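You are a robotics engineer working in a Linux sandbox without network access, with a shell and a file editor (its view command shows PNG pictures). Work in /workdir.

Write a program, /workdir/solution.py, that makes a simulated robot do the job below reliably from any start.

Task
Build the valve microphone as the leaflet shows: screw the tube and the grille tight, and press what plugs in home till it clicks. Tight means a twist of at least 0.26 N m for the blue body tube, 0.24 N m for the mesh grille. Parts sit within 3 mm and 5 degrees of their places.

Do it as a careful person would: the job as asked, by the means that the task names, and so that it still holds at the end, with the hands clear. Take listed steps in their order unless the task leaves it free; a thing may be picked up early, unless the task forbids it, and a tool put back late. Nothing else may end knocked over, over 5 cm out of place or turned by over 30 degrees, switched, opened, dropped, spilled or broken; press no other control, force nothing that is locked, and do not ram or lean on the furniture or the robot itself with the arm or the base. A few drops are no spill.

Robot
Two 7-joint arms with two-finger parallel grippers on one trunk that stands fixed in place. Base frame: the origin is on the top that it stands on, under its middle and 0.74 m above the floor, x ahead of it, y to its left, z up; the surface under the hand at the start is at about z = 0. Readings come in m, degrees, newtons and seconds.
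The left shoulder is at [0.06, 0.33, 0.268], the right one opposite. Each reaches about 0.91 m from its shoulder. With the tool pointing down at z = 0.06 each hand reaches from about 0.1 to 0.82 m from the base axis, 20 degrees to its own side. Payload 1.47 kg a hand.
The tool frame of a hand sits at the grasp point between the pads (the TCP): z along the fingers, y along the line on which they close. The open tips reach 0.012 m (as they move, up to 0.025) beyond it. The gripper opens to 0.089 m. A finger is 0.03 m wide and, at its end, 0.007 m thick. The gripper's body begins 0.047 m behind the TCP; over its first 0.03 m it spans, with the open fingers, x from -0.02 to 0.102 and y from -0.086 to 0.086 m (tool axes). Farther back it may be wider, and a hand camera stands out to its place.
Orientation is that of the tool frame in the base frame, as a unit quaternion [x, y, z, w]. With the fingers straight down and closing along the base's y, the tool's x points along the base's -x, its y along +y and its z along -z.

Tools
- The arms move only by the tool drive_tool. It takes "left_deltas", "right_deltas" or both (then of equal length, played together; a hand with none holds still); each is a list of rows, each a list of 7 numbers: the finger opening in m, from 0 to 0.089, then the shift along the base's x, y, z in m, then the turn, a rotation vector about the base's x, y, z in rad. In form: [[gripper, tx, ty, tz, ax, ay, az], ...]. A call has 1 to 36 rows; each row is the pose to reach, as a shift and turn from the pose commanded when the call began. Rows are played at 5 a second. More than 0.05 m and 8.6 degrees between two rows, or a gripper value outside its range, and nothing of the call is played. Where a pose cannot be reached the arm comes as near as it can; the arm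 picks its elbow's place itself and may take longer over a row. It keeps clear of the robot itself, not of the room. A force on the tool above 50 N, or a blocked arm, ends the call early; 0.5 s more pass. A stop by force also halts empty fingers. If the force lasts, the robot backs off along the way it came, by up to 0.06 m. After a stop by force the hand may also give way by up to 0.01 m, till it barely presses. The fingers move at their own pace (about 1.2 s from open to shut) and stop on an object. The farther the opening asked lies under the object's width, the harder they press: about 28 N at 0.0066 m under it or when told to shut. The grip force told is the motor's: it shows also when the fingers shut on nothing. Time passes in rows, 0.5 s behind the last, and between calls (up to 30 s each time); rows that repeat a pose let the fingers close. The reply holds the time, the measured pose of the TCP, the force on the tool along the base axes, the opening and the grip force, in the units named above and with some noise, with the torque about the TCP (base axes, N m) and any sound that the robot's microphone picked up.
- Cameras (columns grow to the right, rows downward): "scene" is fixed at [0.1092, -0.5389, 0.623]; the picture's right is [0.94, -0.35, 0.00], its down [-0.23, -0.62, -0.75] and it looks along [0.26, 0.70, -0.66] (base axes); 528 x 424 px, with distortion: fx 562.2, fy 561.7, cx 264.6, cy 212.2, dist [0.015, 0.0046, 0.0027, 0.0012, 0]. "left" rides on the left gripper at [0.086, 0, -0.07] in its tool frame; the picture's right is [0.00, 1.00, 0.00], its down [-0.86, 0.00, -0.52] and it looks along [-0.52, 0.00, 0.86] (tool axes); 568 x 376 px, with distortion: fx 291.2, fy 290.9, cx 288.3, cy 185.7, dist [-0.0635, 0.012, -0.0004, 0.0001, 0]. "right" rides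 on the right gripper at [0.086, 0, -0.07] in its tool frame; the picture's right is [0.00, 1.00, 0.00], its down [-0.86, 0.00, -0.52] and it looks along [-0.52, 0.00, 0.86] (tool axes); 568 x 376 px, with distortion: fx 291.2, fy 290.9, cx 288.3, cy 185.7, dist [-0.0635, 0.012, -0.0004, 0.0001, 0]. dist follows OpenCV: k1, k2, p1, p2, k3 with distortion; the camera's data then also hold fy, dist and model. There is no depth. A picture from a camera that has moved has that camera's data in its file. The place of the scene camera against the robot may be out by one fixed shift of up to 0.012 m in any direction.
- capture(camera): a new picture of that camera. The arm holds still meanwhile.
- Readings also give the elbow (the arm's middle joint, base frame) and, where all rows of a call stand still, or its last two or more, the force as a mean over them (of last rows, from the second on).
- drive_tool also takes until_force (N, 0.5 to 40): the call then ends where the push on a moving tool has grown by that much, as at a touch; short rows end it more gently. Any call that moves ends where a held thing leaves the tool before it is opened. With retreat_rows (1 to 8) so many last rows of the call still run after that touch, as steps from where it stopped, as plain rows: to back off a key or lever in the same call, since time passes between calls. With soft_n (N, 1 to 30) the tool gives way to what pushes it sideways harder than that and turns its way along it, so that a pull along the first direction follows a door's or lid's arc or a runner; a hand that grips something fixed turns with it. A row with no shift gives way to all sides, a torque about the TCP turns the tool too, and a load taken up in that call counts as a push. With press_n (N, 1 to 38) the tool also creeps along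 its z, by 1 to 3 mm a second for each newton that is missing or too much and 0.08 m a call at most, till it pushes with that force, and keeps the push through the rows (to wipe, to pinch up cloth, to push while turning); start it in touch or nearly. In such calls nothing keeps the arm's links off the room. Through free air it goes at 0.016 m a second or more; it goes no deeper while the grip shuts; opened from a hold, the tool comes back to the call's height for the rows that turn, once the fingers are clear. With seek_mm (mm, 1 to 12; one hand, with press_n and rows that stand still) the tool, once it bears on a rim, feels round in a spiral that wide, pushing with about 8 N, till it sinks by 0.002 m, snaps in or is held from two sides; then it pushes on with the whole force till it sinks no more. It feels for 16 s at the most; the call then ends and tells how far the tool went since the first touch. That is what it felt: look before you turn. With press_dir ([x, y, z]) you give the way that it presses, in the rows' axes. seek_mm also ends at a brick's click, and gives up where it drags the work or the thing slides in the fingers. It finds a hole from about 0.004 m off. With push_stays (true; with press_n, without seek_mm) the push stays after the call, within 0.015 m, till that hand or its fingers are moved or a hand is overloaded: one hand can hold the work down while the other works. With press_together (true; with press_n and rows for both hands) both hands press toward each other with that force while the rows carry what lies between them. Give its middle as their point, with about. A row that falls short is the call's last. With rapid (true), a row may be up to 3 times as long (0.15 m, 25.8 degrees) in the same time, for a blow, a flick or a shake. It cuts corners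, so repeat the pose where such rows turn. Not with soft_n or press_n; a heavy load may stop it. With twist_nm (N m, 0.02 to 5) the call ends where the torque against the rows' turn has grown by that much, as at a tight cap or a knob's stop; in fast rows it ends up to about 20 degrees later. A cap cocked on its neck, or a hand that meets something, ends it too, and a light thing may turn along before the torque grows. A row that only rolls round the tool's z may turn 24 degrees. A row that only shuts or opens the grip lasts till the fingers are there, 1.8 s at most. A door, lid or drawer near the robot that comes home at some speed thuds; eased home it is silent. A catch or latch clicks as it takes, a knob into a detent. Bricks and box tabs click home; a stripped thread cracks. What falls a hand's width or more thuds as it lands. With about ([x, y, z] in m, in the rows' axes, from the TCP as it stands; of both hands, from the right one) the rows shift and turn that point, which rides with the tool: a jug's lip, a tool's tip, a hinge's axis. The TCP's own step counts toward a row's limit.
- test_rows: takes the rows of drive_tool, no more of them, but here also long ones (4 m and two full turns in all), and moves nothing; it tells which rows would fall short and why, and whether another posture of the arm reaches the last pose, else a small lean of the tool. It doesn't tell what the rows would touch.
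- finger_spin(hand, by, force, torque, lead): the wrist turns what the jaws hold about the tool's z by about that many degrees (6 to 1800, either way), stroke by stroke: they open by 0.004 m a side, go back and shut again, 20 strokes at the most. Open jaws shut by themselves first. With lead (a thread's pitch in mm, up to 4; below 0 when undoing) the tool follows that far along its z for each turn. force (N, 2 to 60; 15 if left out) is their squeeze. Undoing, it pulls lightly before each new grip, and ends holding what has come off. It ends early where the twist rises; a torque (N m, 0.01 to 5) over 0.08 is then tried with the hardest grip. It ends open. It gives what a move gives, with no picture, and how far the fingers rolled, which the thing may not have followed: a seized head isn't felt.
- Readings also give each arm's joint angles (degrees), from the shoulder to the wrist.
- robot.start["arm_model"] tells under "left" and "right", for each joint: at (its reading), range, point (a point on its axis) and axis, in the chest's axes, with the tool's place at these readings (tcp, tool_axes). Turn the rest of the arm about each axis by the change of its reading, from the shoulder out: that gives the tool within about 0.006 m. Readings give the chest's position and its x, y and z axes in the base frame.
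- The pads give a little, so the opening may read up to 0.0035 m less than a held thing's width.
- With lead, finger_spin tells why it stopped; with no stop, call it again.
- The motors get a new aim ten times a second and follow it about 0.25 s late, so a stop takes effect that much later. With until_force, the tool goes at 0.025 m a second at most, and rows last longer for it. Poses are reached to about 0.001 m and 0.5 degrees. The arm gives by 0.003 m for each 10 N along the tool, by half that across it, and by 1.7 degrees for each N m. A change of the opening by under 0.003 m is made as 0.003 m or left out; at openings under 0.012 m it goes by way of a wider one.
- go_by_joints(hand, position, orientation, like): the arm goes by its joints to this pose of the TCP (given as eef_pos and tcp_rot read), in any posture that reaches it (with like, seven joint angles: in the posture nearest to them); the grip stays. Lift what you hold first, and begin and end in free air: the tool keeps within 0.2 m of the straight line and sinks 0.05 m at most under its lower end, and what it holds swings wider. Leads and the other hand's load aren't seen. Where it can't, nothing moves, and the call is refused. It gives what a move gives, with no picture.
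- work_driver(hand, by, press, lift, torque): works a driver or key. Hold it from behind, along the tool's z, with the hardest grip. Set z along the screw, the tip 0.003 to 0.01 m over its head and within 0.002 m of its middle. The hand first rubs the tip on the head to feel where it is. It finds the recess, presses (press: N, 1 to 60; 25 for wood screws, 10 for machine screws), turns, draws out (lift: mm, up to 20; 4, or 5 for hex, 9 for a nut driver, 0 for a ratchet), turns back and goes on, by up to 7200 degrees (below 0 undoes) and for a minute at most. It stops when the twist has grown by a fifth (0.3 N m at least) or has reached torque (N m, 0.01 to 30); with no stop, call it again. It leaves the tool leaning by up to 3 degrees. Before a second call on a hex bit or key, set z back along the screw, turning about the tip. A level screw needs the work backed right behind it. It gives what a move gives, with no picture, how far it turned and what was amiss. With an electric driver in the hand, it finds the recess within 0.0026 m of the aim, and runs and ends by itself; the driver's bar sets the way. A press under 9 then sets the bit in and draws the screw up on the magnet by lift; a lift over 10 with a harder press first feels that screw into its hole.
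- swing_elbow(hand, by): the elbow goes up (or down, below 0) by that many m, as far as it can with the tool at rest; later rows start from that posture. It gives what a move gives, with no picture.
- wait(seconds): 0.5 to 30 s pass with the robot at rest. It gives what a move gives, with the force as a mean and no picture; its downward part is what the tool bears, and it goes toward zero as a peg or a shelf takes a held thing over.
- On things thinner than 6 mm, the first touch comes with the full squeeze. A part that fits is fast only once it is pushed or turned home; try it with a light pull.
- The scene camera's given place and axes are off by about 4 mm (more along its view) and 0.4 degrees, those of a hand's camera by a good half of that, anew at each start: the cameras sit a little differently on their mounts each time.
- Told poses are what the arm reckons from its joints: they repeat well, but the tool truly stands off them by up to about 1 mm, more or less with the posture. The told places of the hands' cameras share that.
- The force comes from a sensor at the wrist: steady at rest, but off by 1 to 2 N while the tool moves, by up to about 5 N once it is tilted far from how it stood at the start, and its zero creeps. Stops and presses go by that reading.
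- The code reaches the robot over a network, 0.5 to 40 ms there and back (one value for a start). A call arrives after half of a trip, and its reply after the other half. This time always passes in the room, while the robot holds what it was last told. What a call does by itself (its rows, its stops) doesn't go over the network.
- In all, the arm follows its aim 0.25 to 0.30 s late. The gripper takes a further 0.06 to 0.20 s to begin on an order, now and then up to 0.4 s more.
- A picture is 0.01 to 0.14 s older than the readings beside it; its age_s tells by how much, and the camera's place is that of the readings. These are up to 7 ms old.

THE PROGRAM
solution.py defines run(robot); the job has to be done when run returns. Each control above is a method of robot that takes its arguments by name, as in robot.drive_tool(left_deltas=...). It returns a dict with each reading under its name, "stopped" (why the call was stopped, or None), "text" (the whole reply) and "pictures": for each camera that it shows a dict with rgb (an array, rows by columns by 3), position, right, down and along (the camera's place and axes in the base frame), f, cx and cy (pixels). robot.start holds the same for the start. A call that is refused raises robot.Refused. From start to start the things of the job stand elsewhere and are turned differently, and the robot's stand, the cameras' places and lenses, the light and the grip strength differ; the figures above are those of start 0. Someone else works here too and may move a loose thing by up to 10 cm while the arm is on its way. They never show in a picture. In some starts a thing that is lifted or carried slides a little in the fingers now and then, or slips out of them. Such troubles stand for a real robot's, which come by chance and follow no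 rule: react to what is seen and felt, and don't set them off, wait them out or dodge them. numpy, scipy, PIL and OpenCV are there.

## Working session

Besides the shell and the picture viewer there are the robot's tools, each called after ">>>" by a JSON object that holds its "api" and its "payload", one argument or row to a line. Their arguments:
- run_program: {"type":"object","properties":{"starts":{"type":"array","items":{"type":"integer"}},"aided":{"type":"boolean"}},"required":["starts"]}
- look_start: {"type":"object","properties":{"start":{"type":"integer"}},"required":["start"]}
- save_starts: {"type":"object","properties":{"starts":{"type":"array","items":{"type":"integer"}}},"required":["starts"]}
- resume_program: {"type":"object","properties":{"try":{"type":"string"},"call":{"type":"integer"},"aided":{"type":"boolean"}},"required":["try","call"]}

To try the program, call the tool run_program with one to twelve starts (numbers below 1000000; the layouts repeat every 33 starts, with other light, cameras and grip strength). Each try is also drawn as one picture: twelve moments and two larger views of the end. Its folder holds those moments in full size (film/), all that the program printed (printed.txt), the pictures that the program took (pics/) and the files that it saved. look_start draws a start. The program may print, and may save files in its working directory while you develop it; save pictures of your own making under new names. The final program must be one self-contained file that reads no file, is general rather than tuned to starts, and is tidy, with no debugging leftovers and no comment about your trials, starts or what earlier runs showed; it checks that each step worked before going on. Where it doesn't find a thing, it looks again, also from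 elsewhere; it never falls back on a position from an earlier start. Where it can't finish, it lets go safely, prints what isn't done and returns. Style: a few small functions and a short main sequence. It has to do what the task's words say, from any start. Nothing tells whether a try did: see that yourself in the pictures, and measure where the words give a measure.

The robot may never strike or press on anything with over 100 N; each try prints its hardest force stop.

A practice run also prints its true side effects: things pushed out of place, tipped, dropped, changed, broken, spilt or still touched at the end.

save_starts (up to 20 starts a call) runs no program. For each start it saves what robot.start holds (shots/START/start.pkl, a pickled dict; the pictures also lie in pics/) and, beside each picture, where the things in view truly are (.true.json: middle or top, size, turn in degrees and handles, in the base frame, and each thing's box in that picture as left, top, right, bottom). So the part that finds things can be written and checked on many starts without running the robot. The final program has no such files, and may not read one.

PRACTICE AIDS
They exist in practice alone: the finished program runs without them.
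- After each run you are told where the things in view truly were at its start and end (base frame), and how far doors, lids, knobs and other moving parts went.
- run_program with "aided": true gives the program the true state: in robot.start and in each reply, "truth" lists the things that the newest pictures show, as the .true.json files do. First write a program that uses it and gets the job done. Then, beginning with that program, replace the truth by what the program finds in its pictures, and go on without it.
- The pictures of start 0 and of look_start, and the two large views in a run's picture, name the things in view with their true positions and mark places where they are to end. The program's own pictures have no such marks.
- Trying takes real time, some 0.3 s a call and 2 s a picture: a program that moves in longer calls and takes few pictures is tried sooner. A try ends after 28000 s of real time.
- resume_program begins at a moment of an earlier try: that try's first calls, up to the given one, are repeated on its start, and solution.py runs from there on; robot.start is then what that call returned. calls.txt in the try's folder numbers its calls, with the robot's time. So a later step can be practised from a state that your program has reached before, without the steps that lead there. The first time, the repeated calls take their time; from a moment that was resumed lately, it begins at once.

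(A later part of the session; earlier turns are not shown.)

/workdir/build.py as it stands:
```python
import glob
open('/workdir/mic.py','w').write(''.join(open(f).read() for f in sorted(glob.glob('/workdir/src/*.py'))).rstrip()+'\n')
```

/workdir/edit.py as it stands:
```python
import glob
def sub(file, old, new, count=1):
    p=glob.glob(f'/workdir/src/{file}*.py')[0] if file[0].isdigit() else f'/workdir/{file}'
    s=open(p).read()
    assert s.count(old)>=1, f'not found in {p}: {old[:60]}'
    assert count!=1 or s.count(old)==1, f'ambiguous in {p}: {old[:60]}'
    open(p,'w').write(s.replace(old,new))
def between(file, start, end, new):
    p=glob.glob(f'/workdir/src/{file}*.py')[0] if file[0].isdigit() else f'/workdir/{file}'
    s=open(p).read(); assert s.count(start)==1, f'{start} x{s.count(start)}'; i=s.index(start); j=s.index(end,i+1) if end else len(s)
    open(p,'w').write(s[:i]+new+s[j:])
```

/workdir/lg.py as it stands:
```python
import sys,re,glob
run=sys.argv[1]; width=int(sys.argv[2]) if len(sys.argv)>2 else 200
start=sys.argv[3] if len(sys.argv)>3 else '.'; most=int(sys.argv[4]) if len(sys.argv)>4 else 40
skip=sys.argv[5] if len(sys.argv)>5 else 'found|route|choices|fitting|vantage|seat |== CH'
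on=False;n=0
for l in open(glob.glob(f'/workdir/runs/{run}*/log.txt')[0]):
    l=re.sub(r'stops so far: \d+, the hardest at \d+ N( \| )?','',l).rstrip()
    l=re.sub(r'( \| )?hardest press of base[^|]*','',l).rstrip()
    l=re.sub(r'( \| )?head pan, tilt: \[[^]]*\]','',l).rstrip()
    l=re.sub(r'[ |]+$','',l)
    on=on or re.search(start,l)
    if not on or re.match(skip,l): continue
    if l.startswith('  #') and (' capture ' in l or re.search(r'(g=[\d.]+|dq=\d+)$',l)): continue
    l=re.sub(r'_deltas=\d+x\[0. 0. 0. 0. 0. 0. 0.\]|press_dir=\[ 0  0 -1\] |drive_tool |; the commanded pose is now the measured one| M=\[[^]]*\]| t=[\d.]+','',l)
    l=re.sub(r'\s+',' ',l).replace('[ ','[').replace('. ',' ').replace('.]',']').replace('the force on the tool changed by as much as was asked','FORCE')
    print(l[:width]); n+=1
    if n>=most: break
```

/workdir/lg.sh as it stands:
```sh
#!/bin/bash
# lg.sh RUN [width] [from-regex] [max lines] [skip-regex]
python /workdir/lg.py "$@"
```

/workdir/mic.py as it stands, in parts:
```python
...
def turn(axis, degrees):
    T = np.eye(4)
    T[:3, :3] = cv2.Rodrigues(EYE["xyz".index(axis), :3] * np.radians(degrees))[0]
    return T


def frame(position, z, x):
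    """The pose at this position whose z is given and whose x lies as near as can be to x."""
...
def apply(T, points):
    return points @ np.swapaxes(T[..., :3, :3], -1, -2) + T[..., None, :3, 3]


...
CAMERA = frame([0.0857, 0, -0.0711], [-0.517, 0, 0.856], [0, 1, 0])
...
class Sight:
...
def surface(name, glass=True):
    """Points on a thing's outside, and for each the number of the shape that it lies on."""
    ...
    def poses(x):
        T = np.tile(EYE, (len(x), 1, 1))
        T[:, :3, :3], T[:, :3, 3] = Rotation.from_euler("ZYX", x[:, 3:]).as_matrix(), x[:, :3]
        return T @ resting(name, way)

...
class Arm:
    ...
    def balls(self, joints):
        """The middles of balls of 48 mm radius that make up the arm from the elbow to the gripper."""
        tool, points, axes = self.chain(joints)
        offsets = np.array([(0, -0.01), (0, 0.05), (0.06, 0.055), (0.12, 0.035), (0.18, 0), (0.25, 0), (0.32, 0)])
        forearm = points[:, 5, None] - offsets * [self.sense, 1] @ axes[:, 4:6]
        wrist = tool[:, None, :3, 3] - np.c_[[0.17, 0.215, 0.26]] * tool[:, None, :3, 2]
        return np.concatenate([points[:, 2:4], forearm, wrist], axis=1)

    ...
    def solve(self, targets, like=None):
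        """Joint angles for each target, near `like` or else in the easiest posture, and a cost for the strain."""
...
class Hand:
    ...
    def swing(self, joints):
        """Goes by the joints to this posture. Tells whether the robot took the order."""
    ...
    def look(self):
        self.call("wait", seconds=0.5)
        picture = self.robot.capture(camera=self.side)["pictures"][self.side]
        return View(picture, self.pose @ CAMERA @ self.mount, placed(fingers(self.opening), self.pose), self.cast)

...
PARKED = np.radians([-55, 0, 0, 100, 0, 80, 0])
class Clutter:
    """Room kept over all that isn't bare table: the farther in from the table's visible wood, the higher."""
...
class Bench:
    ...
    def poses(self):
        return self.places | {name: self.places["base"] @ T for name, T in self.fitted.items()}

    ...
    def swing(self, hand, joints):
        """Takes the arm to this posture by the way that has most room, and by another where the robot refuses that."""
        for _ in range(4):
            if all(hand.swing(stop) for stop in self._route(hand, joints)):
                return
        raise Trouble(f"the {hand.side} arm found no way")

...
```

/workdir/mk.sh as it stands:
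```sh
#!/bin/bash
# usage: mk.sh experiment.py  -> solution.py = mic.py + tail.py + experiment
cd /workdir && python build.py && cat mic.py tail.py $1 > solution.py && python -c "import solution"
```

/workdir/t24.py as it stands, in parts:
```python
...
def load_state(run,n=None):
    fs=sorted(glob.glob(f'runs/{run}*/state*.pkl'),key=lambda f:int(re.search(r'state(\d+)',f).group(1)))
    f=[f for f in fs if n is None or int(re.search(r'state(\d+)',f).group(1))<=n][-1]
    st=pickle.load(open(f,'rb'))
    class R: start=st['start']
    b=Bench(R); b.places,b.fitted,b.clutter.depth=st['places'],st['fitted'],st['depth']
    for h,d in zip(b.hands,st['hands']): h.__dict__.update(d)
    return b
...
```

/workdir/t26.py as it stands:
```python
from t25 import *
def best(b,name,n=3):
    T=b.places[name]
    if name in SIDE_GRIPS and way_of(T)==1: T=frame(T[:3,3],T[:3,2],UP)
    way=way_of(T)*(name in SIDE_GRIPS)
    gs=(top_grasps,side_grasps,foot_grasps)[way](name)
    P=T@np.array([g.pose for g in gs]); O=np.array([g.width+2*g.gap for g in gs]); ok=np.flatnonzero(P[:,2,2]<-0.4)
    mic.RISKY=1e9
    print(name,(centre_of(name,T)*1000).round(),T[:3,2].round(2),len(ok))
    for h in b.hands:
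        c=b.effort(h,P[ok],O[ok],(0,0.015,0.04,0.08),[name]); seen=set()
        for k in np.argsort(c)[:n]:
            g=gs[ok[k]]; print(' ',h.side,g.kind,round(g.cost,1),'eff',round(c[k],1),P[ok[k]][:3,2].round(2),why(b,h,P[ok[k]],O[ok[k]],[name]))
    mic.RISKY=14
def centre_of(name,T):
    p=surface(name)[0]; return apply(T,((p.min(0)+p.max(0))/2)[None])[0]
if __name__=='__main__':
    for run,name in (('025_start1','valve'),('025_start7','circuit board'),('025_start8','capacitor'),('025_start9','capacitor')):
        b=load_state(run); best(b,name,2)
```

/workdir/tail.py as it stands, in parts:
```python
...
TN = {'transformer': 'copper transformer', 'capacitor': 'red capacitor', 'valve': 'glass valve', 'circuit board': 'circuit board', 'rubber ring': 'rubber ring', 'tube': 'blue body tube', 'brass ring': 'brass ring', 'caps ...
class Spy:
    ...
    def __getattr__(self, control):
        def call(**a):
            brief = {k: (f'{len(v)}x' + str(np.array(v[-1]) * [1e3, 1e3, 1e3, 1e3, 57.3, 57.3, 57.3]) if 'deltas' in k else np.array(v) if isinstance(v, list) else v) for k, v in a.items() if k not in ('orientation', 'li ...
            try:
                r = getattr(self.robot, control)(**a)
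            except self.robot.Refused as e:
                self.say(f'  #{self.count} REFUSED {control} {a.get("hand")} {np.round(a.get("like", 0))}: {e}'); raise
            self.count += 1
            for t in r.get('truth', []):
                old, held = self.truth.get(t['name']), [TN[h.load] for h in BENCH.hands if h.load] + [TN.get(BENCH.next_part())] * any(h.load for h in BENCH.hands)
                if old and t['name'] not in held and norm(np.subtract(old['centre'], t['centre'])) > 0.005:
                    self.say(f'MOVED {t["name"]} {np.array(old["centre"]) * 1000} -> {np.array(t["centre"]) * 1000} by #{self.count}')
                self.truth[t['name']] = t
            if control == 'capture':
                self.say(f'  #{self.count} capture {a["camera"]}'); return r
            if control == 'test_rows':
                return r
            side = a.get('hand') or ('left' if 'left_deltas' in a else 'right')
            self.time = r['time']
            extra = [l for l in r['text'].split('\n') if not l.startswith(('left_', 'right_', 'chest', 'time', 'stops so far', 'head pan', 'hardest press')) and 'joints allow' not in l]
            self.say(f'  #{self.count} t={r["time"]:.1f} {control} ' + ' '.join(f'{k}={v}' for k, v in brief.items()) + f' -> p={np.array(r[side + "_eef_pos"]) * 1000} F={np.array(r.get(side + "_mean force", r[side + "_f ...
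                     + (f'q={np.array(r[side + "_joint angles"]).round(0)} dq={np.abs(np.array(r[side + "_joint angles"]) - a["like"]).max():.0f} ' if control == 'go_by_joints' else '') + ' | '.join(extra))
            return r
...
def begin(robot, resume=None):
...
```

```bash
cd /workdir; cat > t29.py <<'E'
from t26 import *
def clut(b,scale=4):
    d=b.clutter.depth; im=np.full(d.shape+(3,),255,np.uint8); im[d>0]=(120,120,255)
    im=cv2.resize(im,None,fx=scale,fy=scale,interpolation=cv2.INTER_NEAREST)
    for n,T in b.poses().items():
        for p in apply(T,surface(n)[0][::7]):
            i,j=((p[:2]-Clutter.CORNER)/0.01+0.5)*scale
            if n.endswith('board') and n!='circuit board': im[int(i),int(j)]=(170,220,220)
            else: im[int(i),int(j)]=(0,90,0)
    return im[::-1,::-1]
if __name__=='__main__':
    ims=[clut(load_state(r,n)) for r,n in (('025_start7',None),('025_start7',200),('025_start5',None),('025_start9',None))]
    cv2.imwrite('v/a.png',np.vstack([np.hstack(ims[:2]),np.hstack(ims[2:])]))
E
python t29.py; ./lg.sh 025_start5 200 "CHECKPOINT.*circuit" 40
```

```text
looked for circuit board 0.81 c=[265.4 175.9 13 ] tilt=86.0 TRUE [265 176 13] tilt=86 yaw=-26.0
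seen circuit board 0.83 0.84 2 c=[265.6 175.8 12.8] tilt=85.8 c=[265.7 175.7 13.2] tilt=85.9 TRUE [265 176 13] tilt=86 yaw=-26.0
seen circuit board 0.83 0.85 3 c=[265.5 175.9 12.9] tilt=85.8 c=[265.5 175.9 13 ] tilt=85.8 TRUE [265 176 13] tilt=86 yaw=-26.0
in hand circuit board 0.66 c=[260.1 164 39.1] tilt=86.7 c=[260 164.2 39.9] tilt=85.8 0.72 TRUE [261 164 40] tilt=86 yaw=-25.0
base there circuit board 0.33
 #388 REFUSED go_by_joints left [13 -8 16 93 -7 80 -118]: it found no way there; nothing moved
 #389 go_by_joints hand=left -> p=[538.2 407.9 755.3] F=[-1.3 0.6 -6.1] w=22.4 g=0.0 q=[-15 -17 6 78 -4 55 -30] dq=7 stopped (left hand): the force on the tool passed its limit at 50 N (the readings a
TROUBLE the left arm was stopped on its way
MOVED cassette case [613 -354 26] -> [615 -350 9] by #396
MOVED cassette case [615 -350 9] -> [610 -510 9] by #397
MOVED cassette case [610 -510 9] -> [613 -354 26] by #397
MOVED cassette case [613 -354 26] -> [615 -350 9] by #397
MOVED cassette case [615 -350 9] -> [610 -510 9] by #398
MOVED cassette case [610 -510 9] -> [613 -354 26] by #398
MOVED cassette case [613 -354 26] -> [615 -350 9] by #398
MOVED cassette case [615 -350 9] -> [610 -510 9] by #399
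MOVED cassette case [610 -510 9] -> [613 -354 26] by #399
MOVED cassette case [613 -354 26] -> [615 -350 9] by #399
MOVED cassette case [615 -350 9] -> [610 -510 9] by #400
MOVED cassette case [610 -510 9] -> [613 -354 26] by #400
MOVED cassette case [613 -354 26] -> [615 -350 9] by #400
MOVED cassette case [615 -350 9] -> [610 -510 9] by #401
MOVED cassette case [610 -510 9] -> [613 -354 26] by #401
MOVED cassette case [613 -354 26] -> [615 -350 9] by #401
MOVED cassette case [615 -350 9] -> [613 -354 26] by #402
MOVED cassette case [613 -354 26] -> [610 -510 9] by #402
MOVED cassette case [610 -510 9] -> [615 -350 9] by #402
MOVED cassette case [615 -350 9] -> [613 -354 26] by #403
MOVED cassette case [613 -354 26] -> [615 -350 9] by #403
MOVED cassette case [615 -350 9] -> [610 -510 9] by #403
MOVED cassette case [610 -510 9] -> [613 -354 26] by #404
MOVED cassette case [613 -354 26] -> [615 -350 9] by #404
MOVED cassette case [615 -350 9] -> [613 -354 26] by #405
MOVED cassette case [613 -354 26] -> [615 -350 9] by #405
MOVED cassette case [615 -350 9] -> [613 -354 26] by #406
MOVED cassette case [613 -354 26] -> [615 -350 9] by #406
MOVED cassette case [615 -350 9] -> [613 -354 26] by #407
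MOVED cassette case [613 -354 26] -> [615 -350 9] by #407
MOVED cassette case [615 -350 9] -> [613 -354 26] by #408
MOVED cassette case [613 -354 26] -> [615 -350 9] by #408
```

View /workdir/v/a.png

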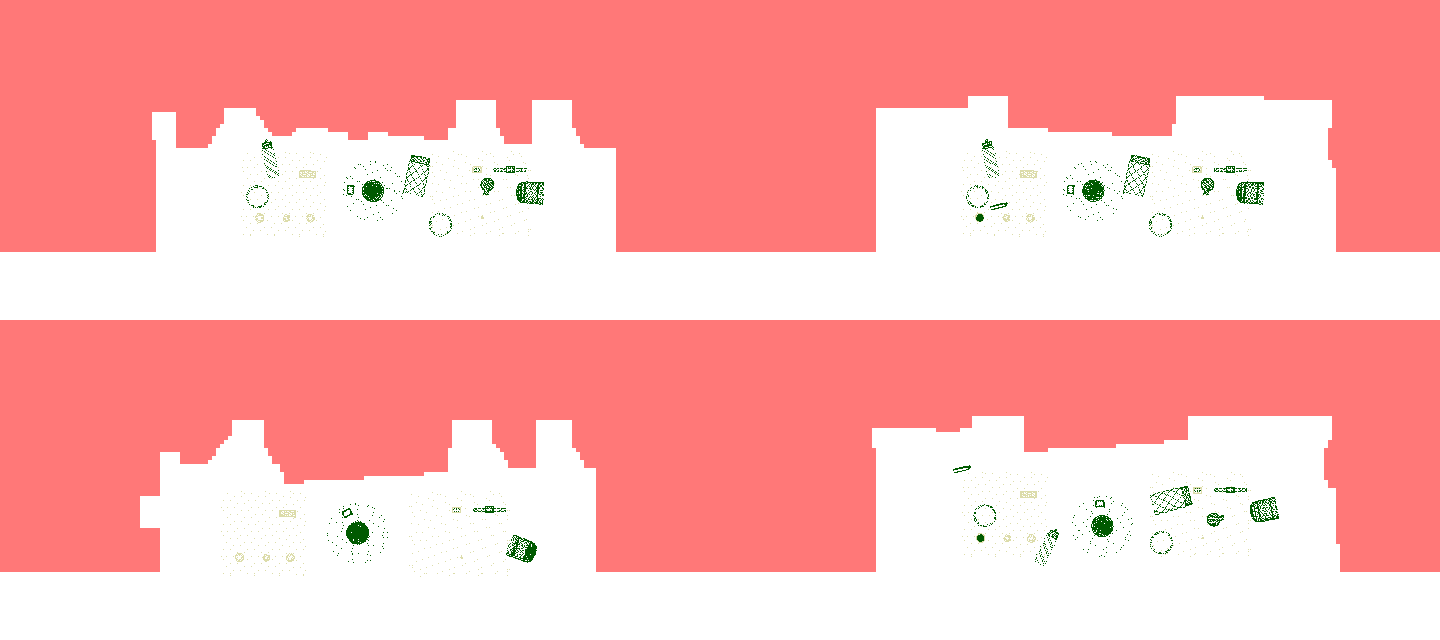

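```bash
cd /workdir; python - <<'E'
from edit import *
sub('tail.py',"if old and t['name'] not in held and","if old and 'cassette' not in t['name'] and t['name'] not in held and")
E
grep -A4 "#385 " runs/025_start5/log.txt | cut -c1-420; grep "#389 " runs/025_start5/log.txt | cut -c200-900;  grep -h "#39[0-5] " runs/025_start5/log.txt | cut -c1-200; grep -h "washing" shots/*/pics/*.true.json | head -3; grep -h "MOVED" runs/025_start5/log.txt | grep -v cassette
```

```text
  #385 t=633.5 wait seconds=0.5 -> p=[282.6  11.5 232.3] F=[ 0.06 -0.68 -0.47] M=[0.02 0.09 0.02] w=22.0 g=28.0 
  #386 capture right
base there circuit board 0.33
vantage left 12.98 [ 0.05 -0.06  0.11]
route 1.68 234.78 127
tool passed its limit at 50 N (the readings are from after the stop); the commanded pose is now the measured one
  #390 t=643.4 drive_tool right_deltas=2x[0.   0.   0.   3.41 0.   0.   0.  ] until_force=8 -> p=[282.6  11.5 235.7] F=[ 0.  -0.3 -0.7] M=[-0.02  0.08  0.05] w=22.0 g=27.8 
  #391 t=645.1 go_by_joints hand=left -> p=[573.6 337.3 693. ] F=[-0.3 -0.5  0.8] M=[0.02 0.06 0.  ] w=22.4 g=0.0 q=[-13. -15.   6.  84.  20.  55.  12.] dq=0 
  #392 t=646.6 go_by_joints hand=left -> p=[362.2 711.  537.4] F=[-1.1 -0.7  0.3] M=[ 0.04 -0.09 -0.03] w=22.4 g=0.1 q=[-46.  -9.   0.  84. -11.  82. -14.] dq=3 
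  #393 t=647.9 go_by_joints hand=left -> p=[425.5 635.7 379.9] F=[-0.8 -0.2  0.2] M=[-0.01 -0.08 -0.02] w=22.4 g=0.1 q=[-40.  -5.   7. 100. -14.  79.  13.] dq=8 
  #394 t=649.1 go_by_joints hand=left -> p=[334.8 723.3 330.9] F=[ 0.1 -0.2  0.7] M=[ 0.02  0.02 -0.01] w=22.4 g=0.1 q=[-50.   0.  -5. 100.   0.  80.   0.] dq=5 
  #395 t=650.0 go_by_joints hand=right -> p=[282.9  11.3 269.4] F=[-0.3 -0.4 -0.6] M=[0.01 0.05 0.06] w=22.0 g=27.8 q=[ 45.  37.   2.  69.  18. 133.  21.] dq=0 
MOVED yellow sock [303. 640.  21.] -> [304. 792.  26.] by #38
MOVED yellow sock [304. 792.  26.] -> [332. 576.  21.] by #39
MOVED grey basket [175. 722.  35.] -> [201. 653.  35.] by #39
MOVED stage towel [ 60. 705.  27.] -> [ 86. 634.  27.] by #39
MOVED yellow sock [332. 576.  21.] -> [328. 727.  26.] by #88
MOVED yellow sock [328. 727.  26.] -> [332. 576.  21.] by #425
MOVED yellow sock [332. 576.  21.] -> [328. 727.  26.] by #425
MOVED yellow sock [328. 727.  26.] -> [332. 576.  21.] by #426
MOVED yellow sock [332. 576.  21.] -> [328. 727.  26.] by #426
MOVED yellow sock [328. 727.  26.] -> [332. 576.  21.] by #427
MOVED yellow sock [332. 576.  21.] -> [328. 727.  26.] by #427
MOVED yellow sock [328. 727.  26.] -> [332. 576.  21.] by #428
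MOVED yellow sock [332. 576.  21.] -> [328. 727.  26.] by #428
MOVED yellow sock [328. 727.  26.] -> [332. 576.  21.] by #429
MOVED yellow sock [332. 576.  21.] -> [328. 727.  26.] by #429
MOVED yellow sock [328. 727.  26.] -> [332. 576.  21.] by #430
MOVED rubber ring [262.  -1. 136.] -> [263.   1.  74.] by #551
MOVED mesh grille [ 220. -412.   30.] -> [ 234. -416.   30.] by #579
MOVED mesh grille [ 234. -416.   30.] -> [ 406. -482.   27.] by #580
MOVED mesh grille [ 406. -482.   27.] -> [ 434. -494.   27.] by #581
MOVED rubber ring [263.   1.  74.] -> [262.  -1.  66.] by #595
MOVED yellow sock [332. 576.  21.] -> [328. 727.  26.] by #829
MOVED yellow sock [328. 727.  26.] -> [332. 576.  21.] by #830
MOVED yellow sock [332. 576.  21.] -> [328. 727.  26.] by #831
MOVED yellow sock [328. 727.  26.] -> [332. 576.  21.] by #832
MOVED yellow sock [332. 576.  21.] -> [328. 727.  26.] by #882
MOVED yellow sock [328. 727.  26.] -> [332. 576.  21.] by #883
MOVED yellow sock [332. 576.  21.] -> [328. 727.  26.] by #883
MOVED yellow sock [328. 727.  26.] -> [332. 576.  21.] by #884
```

```bash
cd /workdir; cat > e6.py <<'E'


def run(robot):
    bench = begin(robot)
    left, right = bench.hands
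    bench.swing(left, PARKED)
    ims = []
    for z in ([1, 0.5, 0.5], [0.8, -0.5, 0.5]):
        cam = frame([0.33, -0.2, 0.36], z, [0, -1, 0])
        for roll in (0, 180, 90, 270):
            pose = cam @ turn('z', roll) @ inv(CAMERA)
            j, c = right.arm.solve(pose[None])
            if c[0] < 10 and right.arm.balls(j)[0, :, 2].min() > 0.17:
                break
        print(roll, c, pose[:3, 3])
        bench.swing(right, j[0])
        v = right.look()
        r = robot.capture(camera='right')
        print([(t['name'], t['centre'], t['size']) for t in r['truth'] if t['name'] not in TN.values()])
        ims.append(np.uint8(np.rot90(v.rgb.clip(0, 255), 2 * (roll == 180))))
    cv2.imwrite('room.png', np.hstack(ims)[..., ::-1])
E
./mk.sh e6.py
```

```text
(no output)
```

>>> {"api": "run_program", "payload": {
  "starts": [5],
  "aided": true
}}

```text
start 5: the program crashed; ended at 22 s after 14 calls; force stops 0; side effects: none; picture: runs/026_start5/film.png
truly, at the start (base frame, m): microphone base middle [0.263, 0.0, 0.042], turned 121.0 degrees; rubber ring middle [0.314, 0.293, 0.013], turned -123.0 degrees; brass ring middle [0.2, -0.18, 0.013], turned -90.0 degrees; copper transformer middle [0.349, 0.22, 0.016], turned 44.0 degrees; red capacitor middle [0.332, 0.173, 0.014], turned 166.0 degrees; glass valve middle [0.218, 0.314, 0.017], turned -165.0 degrees; circuit board middle [0.265, 0.176, 0.013], turned -26.0 degrees; blue body tube middle [0.32, -0.18, 0.057], turned -90.0 degrees; gold capsule middle [0.273, -0.345, 0.015], turned -15.0 degrees; mesh grille middle [0.22, -0.412, 0.03], turned -107.0 degrees; metal post middle [0.32, -0.247, 0.072], turned -90.0 degrees; pop screen middle [0.32, -0.33, 0.062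], turned -90.0 degrees; microphone leaflet middle [0.495, -0.02, 0.133], turned -86.0 degrees; purple parts board middle [0.26, -0.255, 0.017], turned -90.0 degrees; beige parts board middle [0.26, 0.235, 0.011], turned -90.0 degrees; cassette case middle [0.613, -0.354, 0.026], turned -93.0 degrees
truly, at the end (base frame, m): microphone base middle [0.263, 0.0, 0.042], turned 121.0 degrees; rubber ring middle [0.314, 0.293, 0.013], turned -123.0 degrees; brass ring middle [0.2, -0.18, 0.013], turned -90.0 degrees; copper transformer middle [0.349, 0.22, 0.016], turned 44.0 degrees; red capacitor middle [0.332, 0.173, 0.014], turned 166.0 degrees; glass valve middle [0.218, 0.314, 0.017], turned -165.0 degrees; circuit board middle [0.265, 0.176, 0.013], turned -26.0 degrees; blue body tube middle [0.32, -0.18, 0.057], turned -90.0 degrees; mesh grille middle [0.22, -0.412, 0.03], turned -107.0 degrees; metal post middle [0.32, -0.247, 0.072], turned -90.0 degrees; microphone leaflet middle [0.498, -0.018, 0.133], turned -87.0 degrees; cream basket middle [0.572, 0.6, 0.04], turned -90.0 degrees; teal t-shirt middle [0.564, 0.482, 0.048], its own corners (two of the hem, then the upper outer ends) [[0.47, 0.474, 0.008], [0.575, 0.501, 0.006], [0.483, 0.353, 0.016], [0.495, 0.542, 0.005]], the middle of its top edge [0.675, 0.45, 0.009], 12% lying open
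180 [0.83] [ 0.4  -0.16  0.44]
Traceback (most recent call last):
  File "solution.py", line 1776, in run
    print([(t['name'], t['centre'], t['size']) for t in r['truth'] if t['name'] not in TN.values()])
                                    ~^^^^^^^^
KeyError: 'size'
```

```bash
cd /workdir; sed -i "s/t\['centre'\], t\['size'\])/t['centre'])/; s/frame(\[0.33, -0.2, 0.36\]/frame([0.25, -0.15, 0.42]/" e6.py; ./mk.sh e6.py; sed -n '/#57[4-9] /p;/#58[01] /p' runs/025_start5/log.txt | cut -c1-200; ./lg.sh 025_start5 190 "CHECKPOINT.*rubber" 70 "MOVED (cas|yel)"
```

```text
  #574 t=927.5 drive_tool right_deltas=6x[ 63.8    0.72  -0.07 -48.92   0.52   0.22   0.26] until_force=8 -> p=[ 320.4 -180.3  113. ] F=[0.7 0.1 0. ] M=[-0.03  0.14  0.01] w=64.0 g=0.0 
  #575 t=928.6 wait seconds=0.5 -> p=[ 320.4 -180.3  113.2] F=[ 0.68  0.07 -0.19] M=[0.   0.13 0.01] w=64.0 g=0.0 
  #576 capture right
  #577 t=930.2 drive_tool right_deltas=2x[63.8   0.28 -0.2  -9.92  0.25 -0.04  0.29] until_force=8 -> p=[ 320.3 -180.1  103.1] F=[ 0.6  0.3 -0.2] M=[-0.05  0.11  0.  ] w=64.0 g=0.1 
  #578 t=933.0 drive_tool right_deltas=11x[ 63.8    0.36  -0.3  -19.82  -0.18   0.12  -0.22] until_force=5 -> p=[ 321.5 -180.1   83.9] F=[0.6 0.2 0.3] M=[-0.03  0.11 -0.01] w=64.0 g=0.1 
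  #579 t=934.8 drive_tool right_deltas=3x[0. 0. 0. 0. 0. 0. 0.] -> p=[ 321.5 -180.2   83.9] F=[0.82 0.3  0.14] M=[-0.06  0.12 -0.01] w=51.2 g=27.7 
  #580 t=936.9 drive_tool right_deltas=8x[ 0.  0.  0. 30.  0.  0.  0.] until_force=15 -> p=[ 321.1 -180.2  113.7] F=[ 0.8  0.5 -2.1] M=[-0.07  0.14 -0.01] w=51.2 g=27.4 
  #581 t=938.0 wait seconds=0.5 -> p=[ 321.1 -180.2  113.6] F=[ 0.89  0.4  -1.74] M=[-0.07  0.15 -0.02] w=51.2 g=27.7 
== CHECKPOINT 496 rubber ring cpu=139
fitting ('left', 0.0) ('right', 0.0)
choices rubber ring ('right', np.float64(0.72), 0.0, (22, 0))
route 1.16 73.70 127
vantage right 1.47 [0.03 0.02 0.2 ]
route 0.47 0.08 7
looked for rubber ring 0.92 c=[314.3 292.9 12.4] tilt=0.4 TRUE [314 293 13] tilt=0 yaw=-123.0
choices rubber ring ('right', np.float64(0.72), 0.0, (22, 0))
seen rubber ring 0.86 0.88 2 c=[314.3 292.8 12.7] tilt=0.5 c=[314.5 292.5 12.5] tilt=0.5 TRUE [314 293 13] tilt=0 yaw=-123.0
choices rubber ring ('right', np.float64(0.73), 0.0, (22, 0))
seen rubber ring 0.72 0.87 3 c=[314.4 292.7 12.8] tilt=0.6 c=[314.5 292.4 12.4] tilt=0.3 TRUE [314 293 13] tilt=0 yaw=-123.0
choices rubber ring ('right', np.float64(0.72), 0.0, (22, 0))
in hand rubber ring 0.69 c=[315 291.8 43.5] tilt=0.5 c=[314.2 292.5 42.9] tilt=0.6 0.47 TRUE [315 292 43] tilt=0 yaw=-125.0
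seat rubber ring [3.73 3.79 9.25]
== CHECKPOINT 522 held cpu=142
route 0.62 0.07 7
base there rubber ring 0.57
vantage left 7.49 [0.11 0.13 0.15]
route 0.93 5.52 127
in hand rubber ring 0.59 c=[261.9 0.5 189.6] tilt=0.3 c=[262.3 0.1 189.2] tilt=0.1 0.52 TRUE [262 0 189] tilt=0 yaw=-127.0
relate rubber ring [0.69 0.57 0.71 0.61] [-0.52 0.01 0.54] [-0.1 -0.27 0 ] [1.06 -0.48 -1.22] [0.05 -0.08 -0.1 ] [1.55 0.39 1.07] c=[262.2 0.1 189 ] tilt=0.2 TRUE [262 0 189] tilt=0 yaw=-127
in hand rubber ring 0.54 c=[262.2 0.2 142.2] tilt=0.8 c=[262.3 -0.2 141.9] tilt=0.4 0.48 TRUE [262 0 142] tilt=0 yaw=-127.0
relate rubber ring [0.65 0.6 0.69 0.6 ] [-0.62 -0.04 0.74] [-0.02 -0.27 0 ] [0.07 -0.19 0.04] [0.09 -0.02 -0.17] [1.42 0.17 1.33] c=[262.5 -0.4 141.5] tilt=0.6 TRUE [262 0 142] tilt=0 yaw=-1
== CHECKPOINT 546 presented cpu=147
MOVED rubber ring [262 -1 136] -> [263 1 74] by #551
fell rubber ring c=[263.1 -0.6 64.2] tilt=0.2 TRUE [263 1 74] tilt=17 yaw=-124.0
DONE rubber ring c=[263.1 -0.6 64.2] tilt=0.2 TRUE [263 1 74] tilt=17 yaw=-124.0
== CHECKPOINT 558 tube cpu=147
fitting ('left', 0.0) ('right', 0.0)
choices tube ('left', np.float64(1.56), 0.6, (51.8, 0)) ('right', np.float64(0.5), 0.0, (51.8, 0))
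route 1.00 8.11 127
vantage right 1.45 [0.03 0.02 0.2 ]
route 0.39 0.12 7
looked for tube 0.56 c=[320.1 -180.8 56.1] tilt=0.5 TRUE [320 -180 57] tilt=0 yaw=-90.0
choices tube ('left', np.float64(2.16), 0.6, (51.8, 0)) ('right', np.float64(0.48), 0.0, (51.8, 0))
seen tube 0.34 0.58 2 c=[320.7 -180.1 57.1] tilt=0.3 c=[320.9 -180.1 56.9] tilt=0.3 TRUE [320 -180 57] tilt=0 yaw=-90.0
choices tube ('right', np.float64(0.48), 0.0, (51.8, 0))
seen tube 0.42 0.59 3 c=[320.6 -180.3 56.9] tilt=0.3 c=[320.6 -180.4 56.8] tilt=0.3 TRUE [320 -180 57] tilt=0 yaw=-90.0
choices tube ('right', np.float64(0.47), 0.0, (51.8, 0))
MOVED mesh grille [220 -412 30] -> [234 -416 30] by #579
MOVED mesh grille [234 -416 30] -> [406 -482 27] by #580
MOVED mesh grille [406 -482 27] -> [434 -494 27] by #581
in hand tube 0.64 c=[320.4 -179.8 87 ] tilt=0.2 c=[320.2 -180.4 86.6] tilt=0.2 0.21 TRUE [320 -180 87] tilt=0 yaw=-90.0
seat tube [0 0 0]
== CHECKPOINT 582 held cpu=151
route 0.40 0.11 79
base there tube 0.50
vantage left 7.26 [0.11 0.13 0.15]
route 1.09 8.22 127
in hand tube 0.68 c=[263.1 -0.4 232.7] tilt=0.6 c=[263.4 -0.8 232.7] tilt=0.3 0.39 TRUE [263 -1 232] tilt=0 yaw=-79.0
relate tube [0.66 0.51 0.82 0.57] [-0.37 -0.03 0.02] [0.03 -0.32 -0 ] [-0.42 0.43 -0.09] [-0.09 0.04 0.13] [0.86 0.42 0.63] c=[263.4 -0.6 232.7] tilt=0.4 TRUE [263 -1 232] tilt=0 yaw=-79.0
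MOVED rubber ring [263 1 74] -> [262 -1 66] by #595
in hand tube 0.64 c=[262.1 -0.5 130.9] tilt=0.4 c=[262.4 -0.4 130.7] tilt=0.4 0.46 TRUE [262 -1 131] tilt=0 yaw=-79.0
relate tube [0.7 0.58 0.68 0.68] [-0.21 -0.05 0.1 ] [0.06 -0.08 -0 ] [0.24 -0.13 0.63] [-0.04 0 -0.18] [1.38 0.97 0.98] c=[262.3 -0.6 130.8] tilt=0.3 TRUE [262 -1 131] tilt=0 yaw=-79.0
== CHECKPOINT 603 presented cpu=157
 #605 right_deltas=15x[0 0.26 0.43 -14.43 -0.2 0.05 -0.1 ] until_force=3 -> p=[263.5 -0.6 146.2] F=[2 1.9 -2 ] w=51.2 g=27.6 stopped in row 10 (right hand): FORCE; the commanded pose now lie
entered tube 4.23 c=[262.8 -0.2 119.7] tilt=0.3 TRUE [262 0 119] tilt=0 yaw=-78.0
laid tube 7.75 4.23 c=[262.8 -0.2 119.7] tilt=0.3 TRUE [262 0 119] tilt=0 yaw=-78.0
DONE tube c=[262.8 -0.3 115.5] tilt=0.1 TRUE [262 0 119] tilt=0 yaw=-78.0
== CHECKPOINT 621 tighten cpu=157
route 1.19 7.33 127
route 0.15 0.06 7
to screw tube 0.40 [-1.42 -1.47 0.78] c=[261.4 -1.7 116.3] tilt=0.1 TRUE [262 0 119] tilt=0 yaw=-78.0
 #640 finger_spin hand=right by=1100 force=25 torque=0.34 lead=1.3 -> p=[263.2 0.8 140.6] F=[0.61 0.45 -0.36] w=64.8 g=0.1 fingers rolled: 726.0 | strokes: 7 | stopped: the twist at the wris
spun tube c=[261.4 -1.7 116.3] tilt=0.1 TRUE [263 0 117] tilt=0 yaw=-97.0
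base c=[261.4 -1.6 42.3] tilt=0.1 TRUE [263 0 42] tilt=0 yaw=115.0
== CHECKPOINT 643 brass ring cpu=158
fitting ('left', 0.0) ('right', 0.0)
choices brass ring ('right', np.float64(3.48), 1.5, (56.4, -14))
vantage right 1.43 [0.03 -0.02 0.2 ]
```

>>> {"api": "run_program", "payload": {
  "starts": [5],
  "aided": true
}}

```text
start 5: the program ran to its end; ended at 32 s after 26 calls; force stops 0; side effects: none; picture: runs/027_start5/film.png
truly, at the start (base frame, m): microphone base middle [0.263, 0.0, 0.042], turned 121.0 degrees; rubber ring middle [0.314, 0.293, 0.013], turned -123.0 degrees; brass ring middle [0.2, -0.18, 0.013], turned -90.0 degrees; copper transformer middle [0.349, 0.22, 0.016], turned 44.0 degrees; red capacitor middle [0.332, 0.173, 0.014], turned 166.0 degrees; glass valve middle [0.218, 0.314, 0.017], turned -165.0 degrees; circuit board middle [0.265, 0.176, 0.013], turned -26.0 degrees; blue body tube middle [0.32, -0.18, 0.057], turned -90.0 degrees; gold capsule middle [0.273, -0.345, 0.015], turned -15.0 degrees; mesh grille middle [0.22, -0.412, 0.03], turned -107.0 degrees; metal post middle [0.32, -0.247, 0.072], turned -90.0 degrees; pop screen middle [0.32, -0.33, 0.062], turned -90.0 degrees; microphone leaflet middle [0.495, -0.02, 0.133], turned -86.0 degrees; purple parts board middle [0.26, -0.255, 0.017], turned -90.0 degrees; beige parts board middle [0.26, 0.235, 0.011], turned -90.0 degrees; cassette case middle [0.613, -0.354, 0.026], turned -93.0 degrees
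truly, at the end (base frame, m): microphone base middle [0.263, 0.0, 0.042], turned 121.0 degrees; rubber ring middle [0.314, 0.293, 0.013], turned -123.0 degrees; brass ring middle [0.2, -0.18, 0.013], turned -90.0 degrees; copper transformer middle [0.349, 0.22, 0.016], turned 44.0 degrees; red capacitor middle [0.332, 0.173, 0.014], turned 166.0 degrees; glass valve middle [0.218, 0.314, 0.017], turned -165.0 degrees; circuit board middle [0.265, 0.176, 0.013], turned -26.0 degrees; gold capsule middle [0.273, -0.345, 0.015], turned -15.0 degrees; mesh grille middle [0.22, -0.412, 0.03], turned -105.0 degrees; cream basket middle [0.572, 0.6, 0.04], turned -90.0 degrees; microphone leaflet middle [0.498, -0.018, 0.133], turned -87.0 degrees; teal t-shirt middle [0.564, 0.482, 0.048], its own corners (two of the hem, then the upper outer ends) [[0.47, 0.474, 0.008], [0.575, 0.501, 0.006], [0.483, 0.353, 0.016], [0.495, 0.542, 0.005]], the middle of its top edge [0.675, 0.45, 0.009], 12% lying open; purple parts board middle [0.26, -0.255, 0.017], turned -90.0 degrees
180 [0.98] [ 0.32 -0.11  0.5 ]
[('cream basket', [0.572, 0.6, 0.04]), ('teal t-shirt', [0.564, 0.482, 0.048])]
0 [1.53] [ 0.35 -0.2   0.44]
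[('cream basket', [0.572, 0.6, 0.04]), ('microphone leaflet', [0.498, -0.018, 0.133]), ('teal t-shirt', [0.564, 0.482, 0.048])]
```

View /workdir/runs/027_start5/room.png

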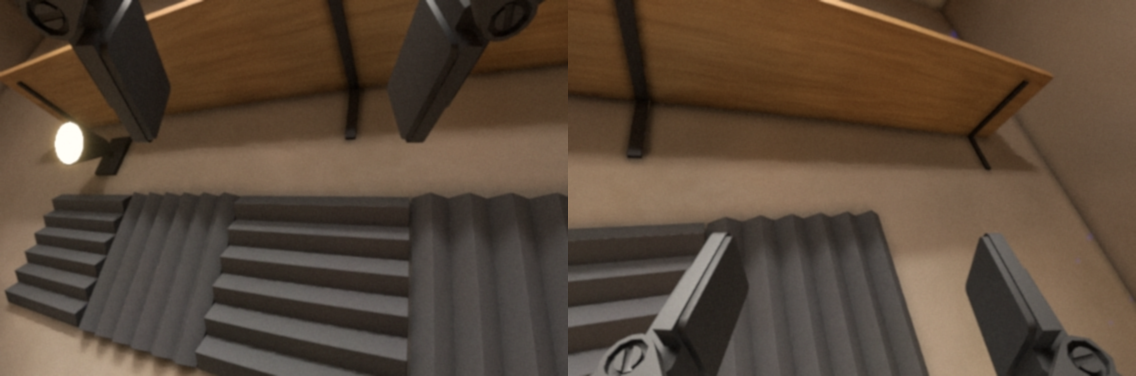

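```bash
cd /workdir; ./lg.sh 025_start5 170 "CHECKPOINT.*brass" 150 "MOVED (cas|yel)|route|vantage|choices|fitting|in hand" | cut -c1-170 | head -60
```

```text
== CHECKPOINT 643 brass ring cpu=158
looked for brass ring 0.90 c=[200.2 -179.6 12.1] tilt=0.3 TRUE [200 -180 13] tilt=0 yaw=-90.0
seen brass ring 0.80 0.86 2 c=[200.1 -179.6 12.5] tilt=0.8 c=[199.8 -179.4 12.2] tilt=0.5 TRUE [200 -180 13] tilt=0 yaw=-90.0
seen brass ring 0.79 0.84 3 c=[200 -179.6 12.9] tilt=0.5 c=[199.7 -179.1 12.4] tilt=0.3 TRUE [200 -180 13] tilt=0 yaw=-90.0
seat brass ring [0 0 0]
== CHECKPOINT 669 held cpu=168
 #672 REFUSED go_by_joints right [45 -15 0 133 -83 9 -45]: it found no way there; nothing moved
 #673 REFUSED go_by_joints right [22 -18 20 118 -93 5 -29]: it found no way there; nothing moved
base there brass ring 0.53
relate brass ring [0.63 0.55 0.61 0.55] [-0.17 0.01 0.19] [0.01 -0.09 -0 ] [1.4 1.92 0.42] [0.03 -0.14 -0.81] [-1.26 0.56 1.06] c=[260.8 -1.7 189.1] tilt=0.7 TRUE [261 -1
relate brass ring [0.69 0.51 0.71 0.53] [-0.16 0.02 0.18] [0.05 -0.11 -0.01] [-0.31 -0.43 0.1 ] [-0.11 0.14 -0.06] [-0.92 0.3 1.22] c=[262.1 -0.1 174.8] tilt=0.3 TRUE [26
== CHECKPOINT 700 presented cpu=173
 #702 right_deltas=21x[0 -0.04 0.13 -20.92 0.23 -0.11 0 ] until_force=3 -> p=[257.5 -7.9 175.4] F=[0.4 0 0 ] w=54.8 g=26.4 stopped in row 21 (right hand): FORCE; the comm
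entered brass ring 0.98 c=[262.5 -0.3 153 ] tilt=0.2 TRUE [263 0 152] tilt=0 yaw=38.0
laid brass ring 5.04 1.00 c=[262.3 -0.6 153 ] tilt=0.1 TRUE [263 0 152] tilt=0 yaw=38.0
DONE brass ring c=[262.4 -0.2 152 ] tilt=0.1 TRUE [263 1 152] tilt=0 yaw=39.0
== CHECKPOINT 711 capsule cpu=173
looked for capsule 0.75 c=[273.7 -344.5 15.4] tilt=88.4 TRUE [273 -345 15] tilt=90 yaw=-15.0
seen capsule 0.78 0.79 2 c=[273.3 -345.1 13.9] tilt=88.8 c=[273.1 -345.4 15.6] tilt=91.9 TRUE [273 -345 15] tilt=90 yaw=-15.0
seen capsule 0.82 0.79 3 c=[273.1 -345.1 14 ] tilt=89.3 c=[272.7 -345.3 15.4] tilt=88.8 TRUE [273 -345 15] tilt=90 yaw=-15.0
seat capsule [0.01 11.68]
== CHECKPOINT 741 held cpu=176
base there capsule 0.54
relate capsule [0.52 0.55 0.59 0.55] [-0.53 -0.09 0.5 ] [-0.25 0.47 -0.12] [-0.17 0.85 0.84] [0.13 0.12 -0.52] [-1.03 0.5 0.39] c=[263.2 0.3 207.1] tilt=4.2 TRUE [263 0 2
relate capsule [0.52 0.55 0.59 0.55] [-0.36 -0.04 0.35] [-0.13 0.16 -0.11] [-0.51 0.52 -0.19] [0.15 0.15 -0.07] [-0.8 0.64 0.36] c=[262.3 0.1 201.6] tilt=0.5 TRUE [263 0 
== CHECKPOINT 767 presented cpu=182
 #769 right_deltas=13x[0 -0.61 0.3 -12.59 -0.14 -0.06 -0.01] until_force=3 -> p=[285 11.2 198 ] F=[0.6 -0.5 0.4] w=31.6 g=28.1 stopped in row 13 (right hand): FORCE; the 
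entered capsule 0.38 c=[263.1 0.8 188.3] tilt=0.5 TRUE [263 0 188] tilt=2 yaw=-63.0
 #777 right_deltas=4x[0 -0.07 -0.23 -1.29 -0.08 0.05 -0.01] -> p=[285.2 11.3 196.1] F=[0.45 0.16 16.74] w=31.6 g=28.1 heard: snap
pressed capsule 17.68 -1.15 c=[263.1 0.8 186.8] tilt=1.1 TRUE [264 0 186] tilt=1 yaw=-63.0
DONE capsule c=[262.9 0.8 187.9] tilt=0.4 TRUE [263 0 186] tilt=0 yaw=-63.0
== CHECKPOINT 786 grille cpu=182
looked for grille 0.16 c=[142.7 -363.3 39.2] tilt=16.9 TRUE [434 -494 27] tilt=90 yaw=-22.0
TROUBLE the grille is not where it was
found base 0.53 c=[263 0.8 43.4] tilt=0.4 TRUE [263 0 42] tilt=0 yaw=115.0
found beige board 0.59 c=[261.1 235.4 10.5] tilt=0.0 TRUE [260 235 11] tilt=0 yaw=-90.0
found purple board 0.52 c=[260.3 -254.9 16.3] tilt=0.0 TRUE [260 -255 17] tilt=0 yaw=-90.0
found pop screen 1.13 c=[320.4 -329.5 60.8] tilt=0.2 TRUE [320 -330 62] tilt=0 yaw=-90.0
found post 0.55 c=[320.3 -246.7 70.9] tilt=0.1 TRUE [320 -247 72] tilt=0 yaw=-90.0
found grille 0.33 c=[418.5 -176.4 27.5] tilt=97.3 TRUE [434 -494 27] tilt=90 yaw=-22.0
looked for grille 0.28 c=[441.4 -207.7 38.3] tilt=15.3 TRUE [434 -494 27] tilt=90 yaw=-22.0
TROUBLE the grille is not where it was
found base 0.52 c=[263.2 0.8 43.8] tilt=0.4 TRUE [263 0 42] tilt=0 yaw=115.0
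found beige board 0.59 c=[261.1 235.3 10.6] tilt=0.0 TRUE [260 235 11] tilt=0 yaw=-90.0
found purple board 0.53 c=[260.4 -254.9 16.2] tilt=0.0 TRUE [260 -255 17] tilt=0 yaw=-90.0
found pop screen 1.10 c=[320.6 -329.6 60.8] tilt=0.3 TRUE [320 -330 62] tilt=0 yaw=-90.0
found post 0.57 c=[320.6 -246.8 70.9] tilt=0.1 TRUE [320 -247 72] tilt=0 yaw=-90.0
found grille 0.52 c=[426.8 -174.5 27.4] tilt=96.2 TRUE [434 -494 27] tilt=90 yaw=-22.0
looked for grille 0.21 c=[320.7 -50.3 39.6] tilt=96.3 TRUE [434 -494 27] tilt=90 yaw=-22.0
TROUBLE the grille is not where it was
```

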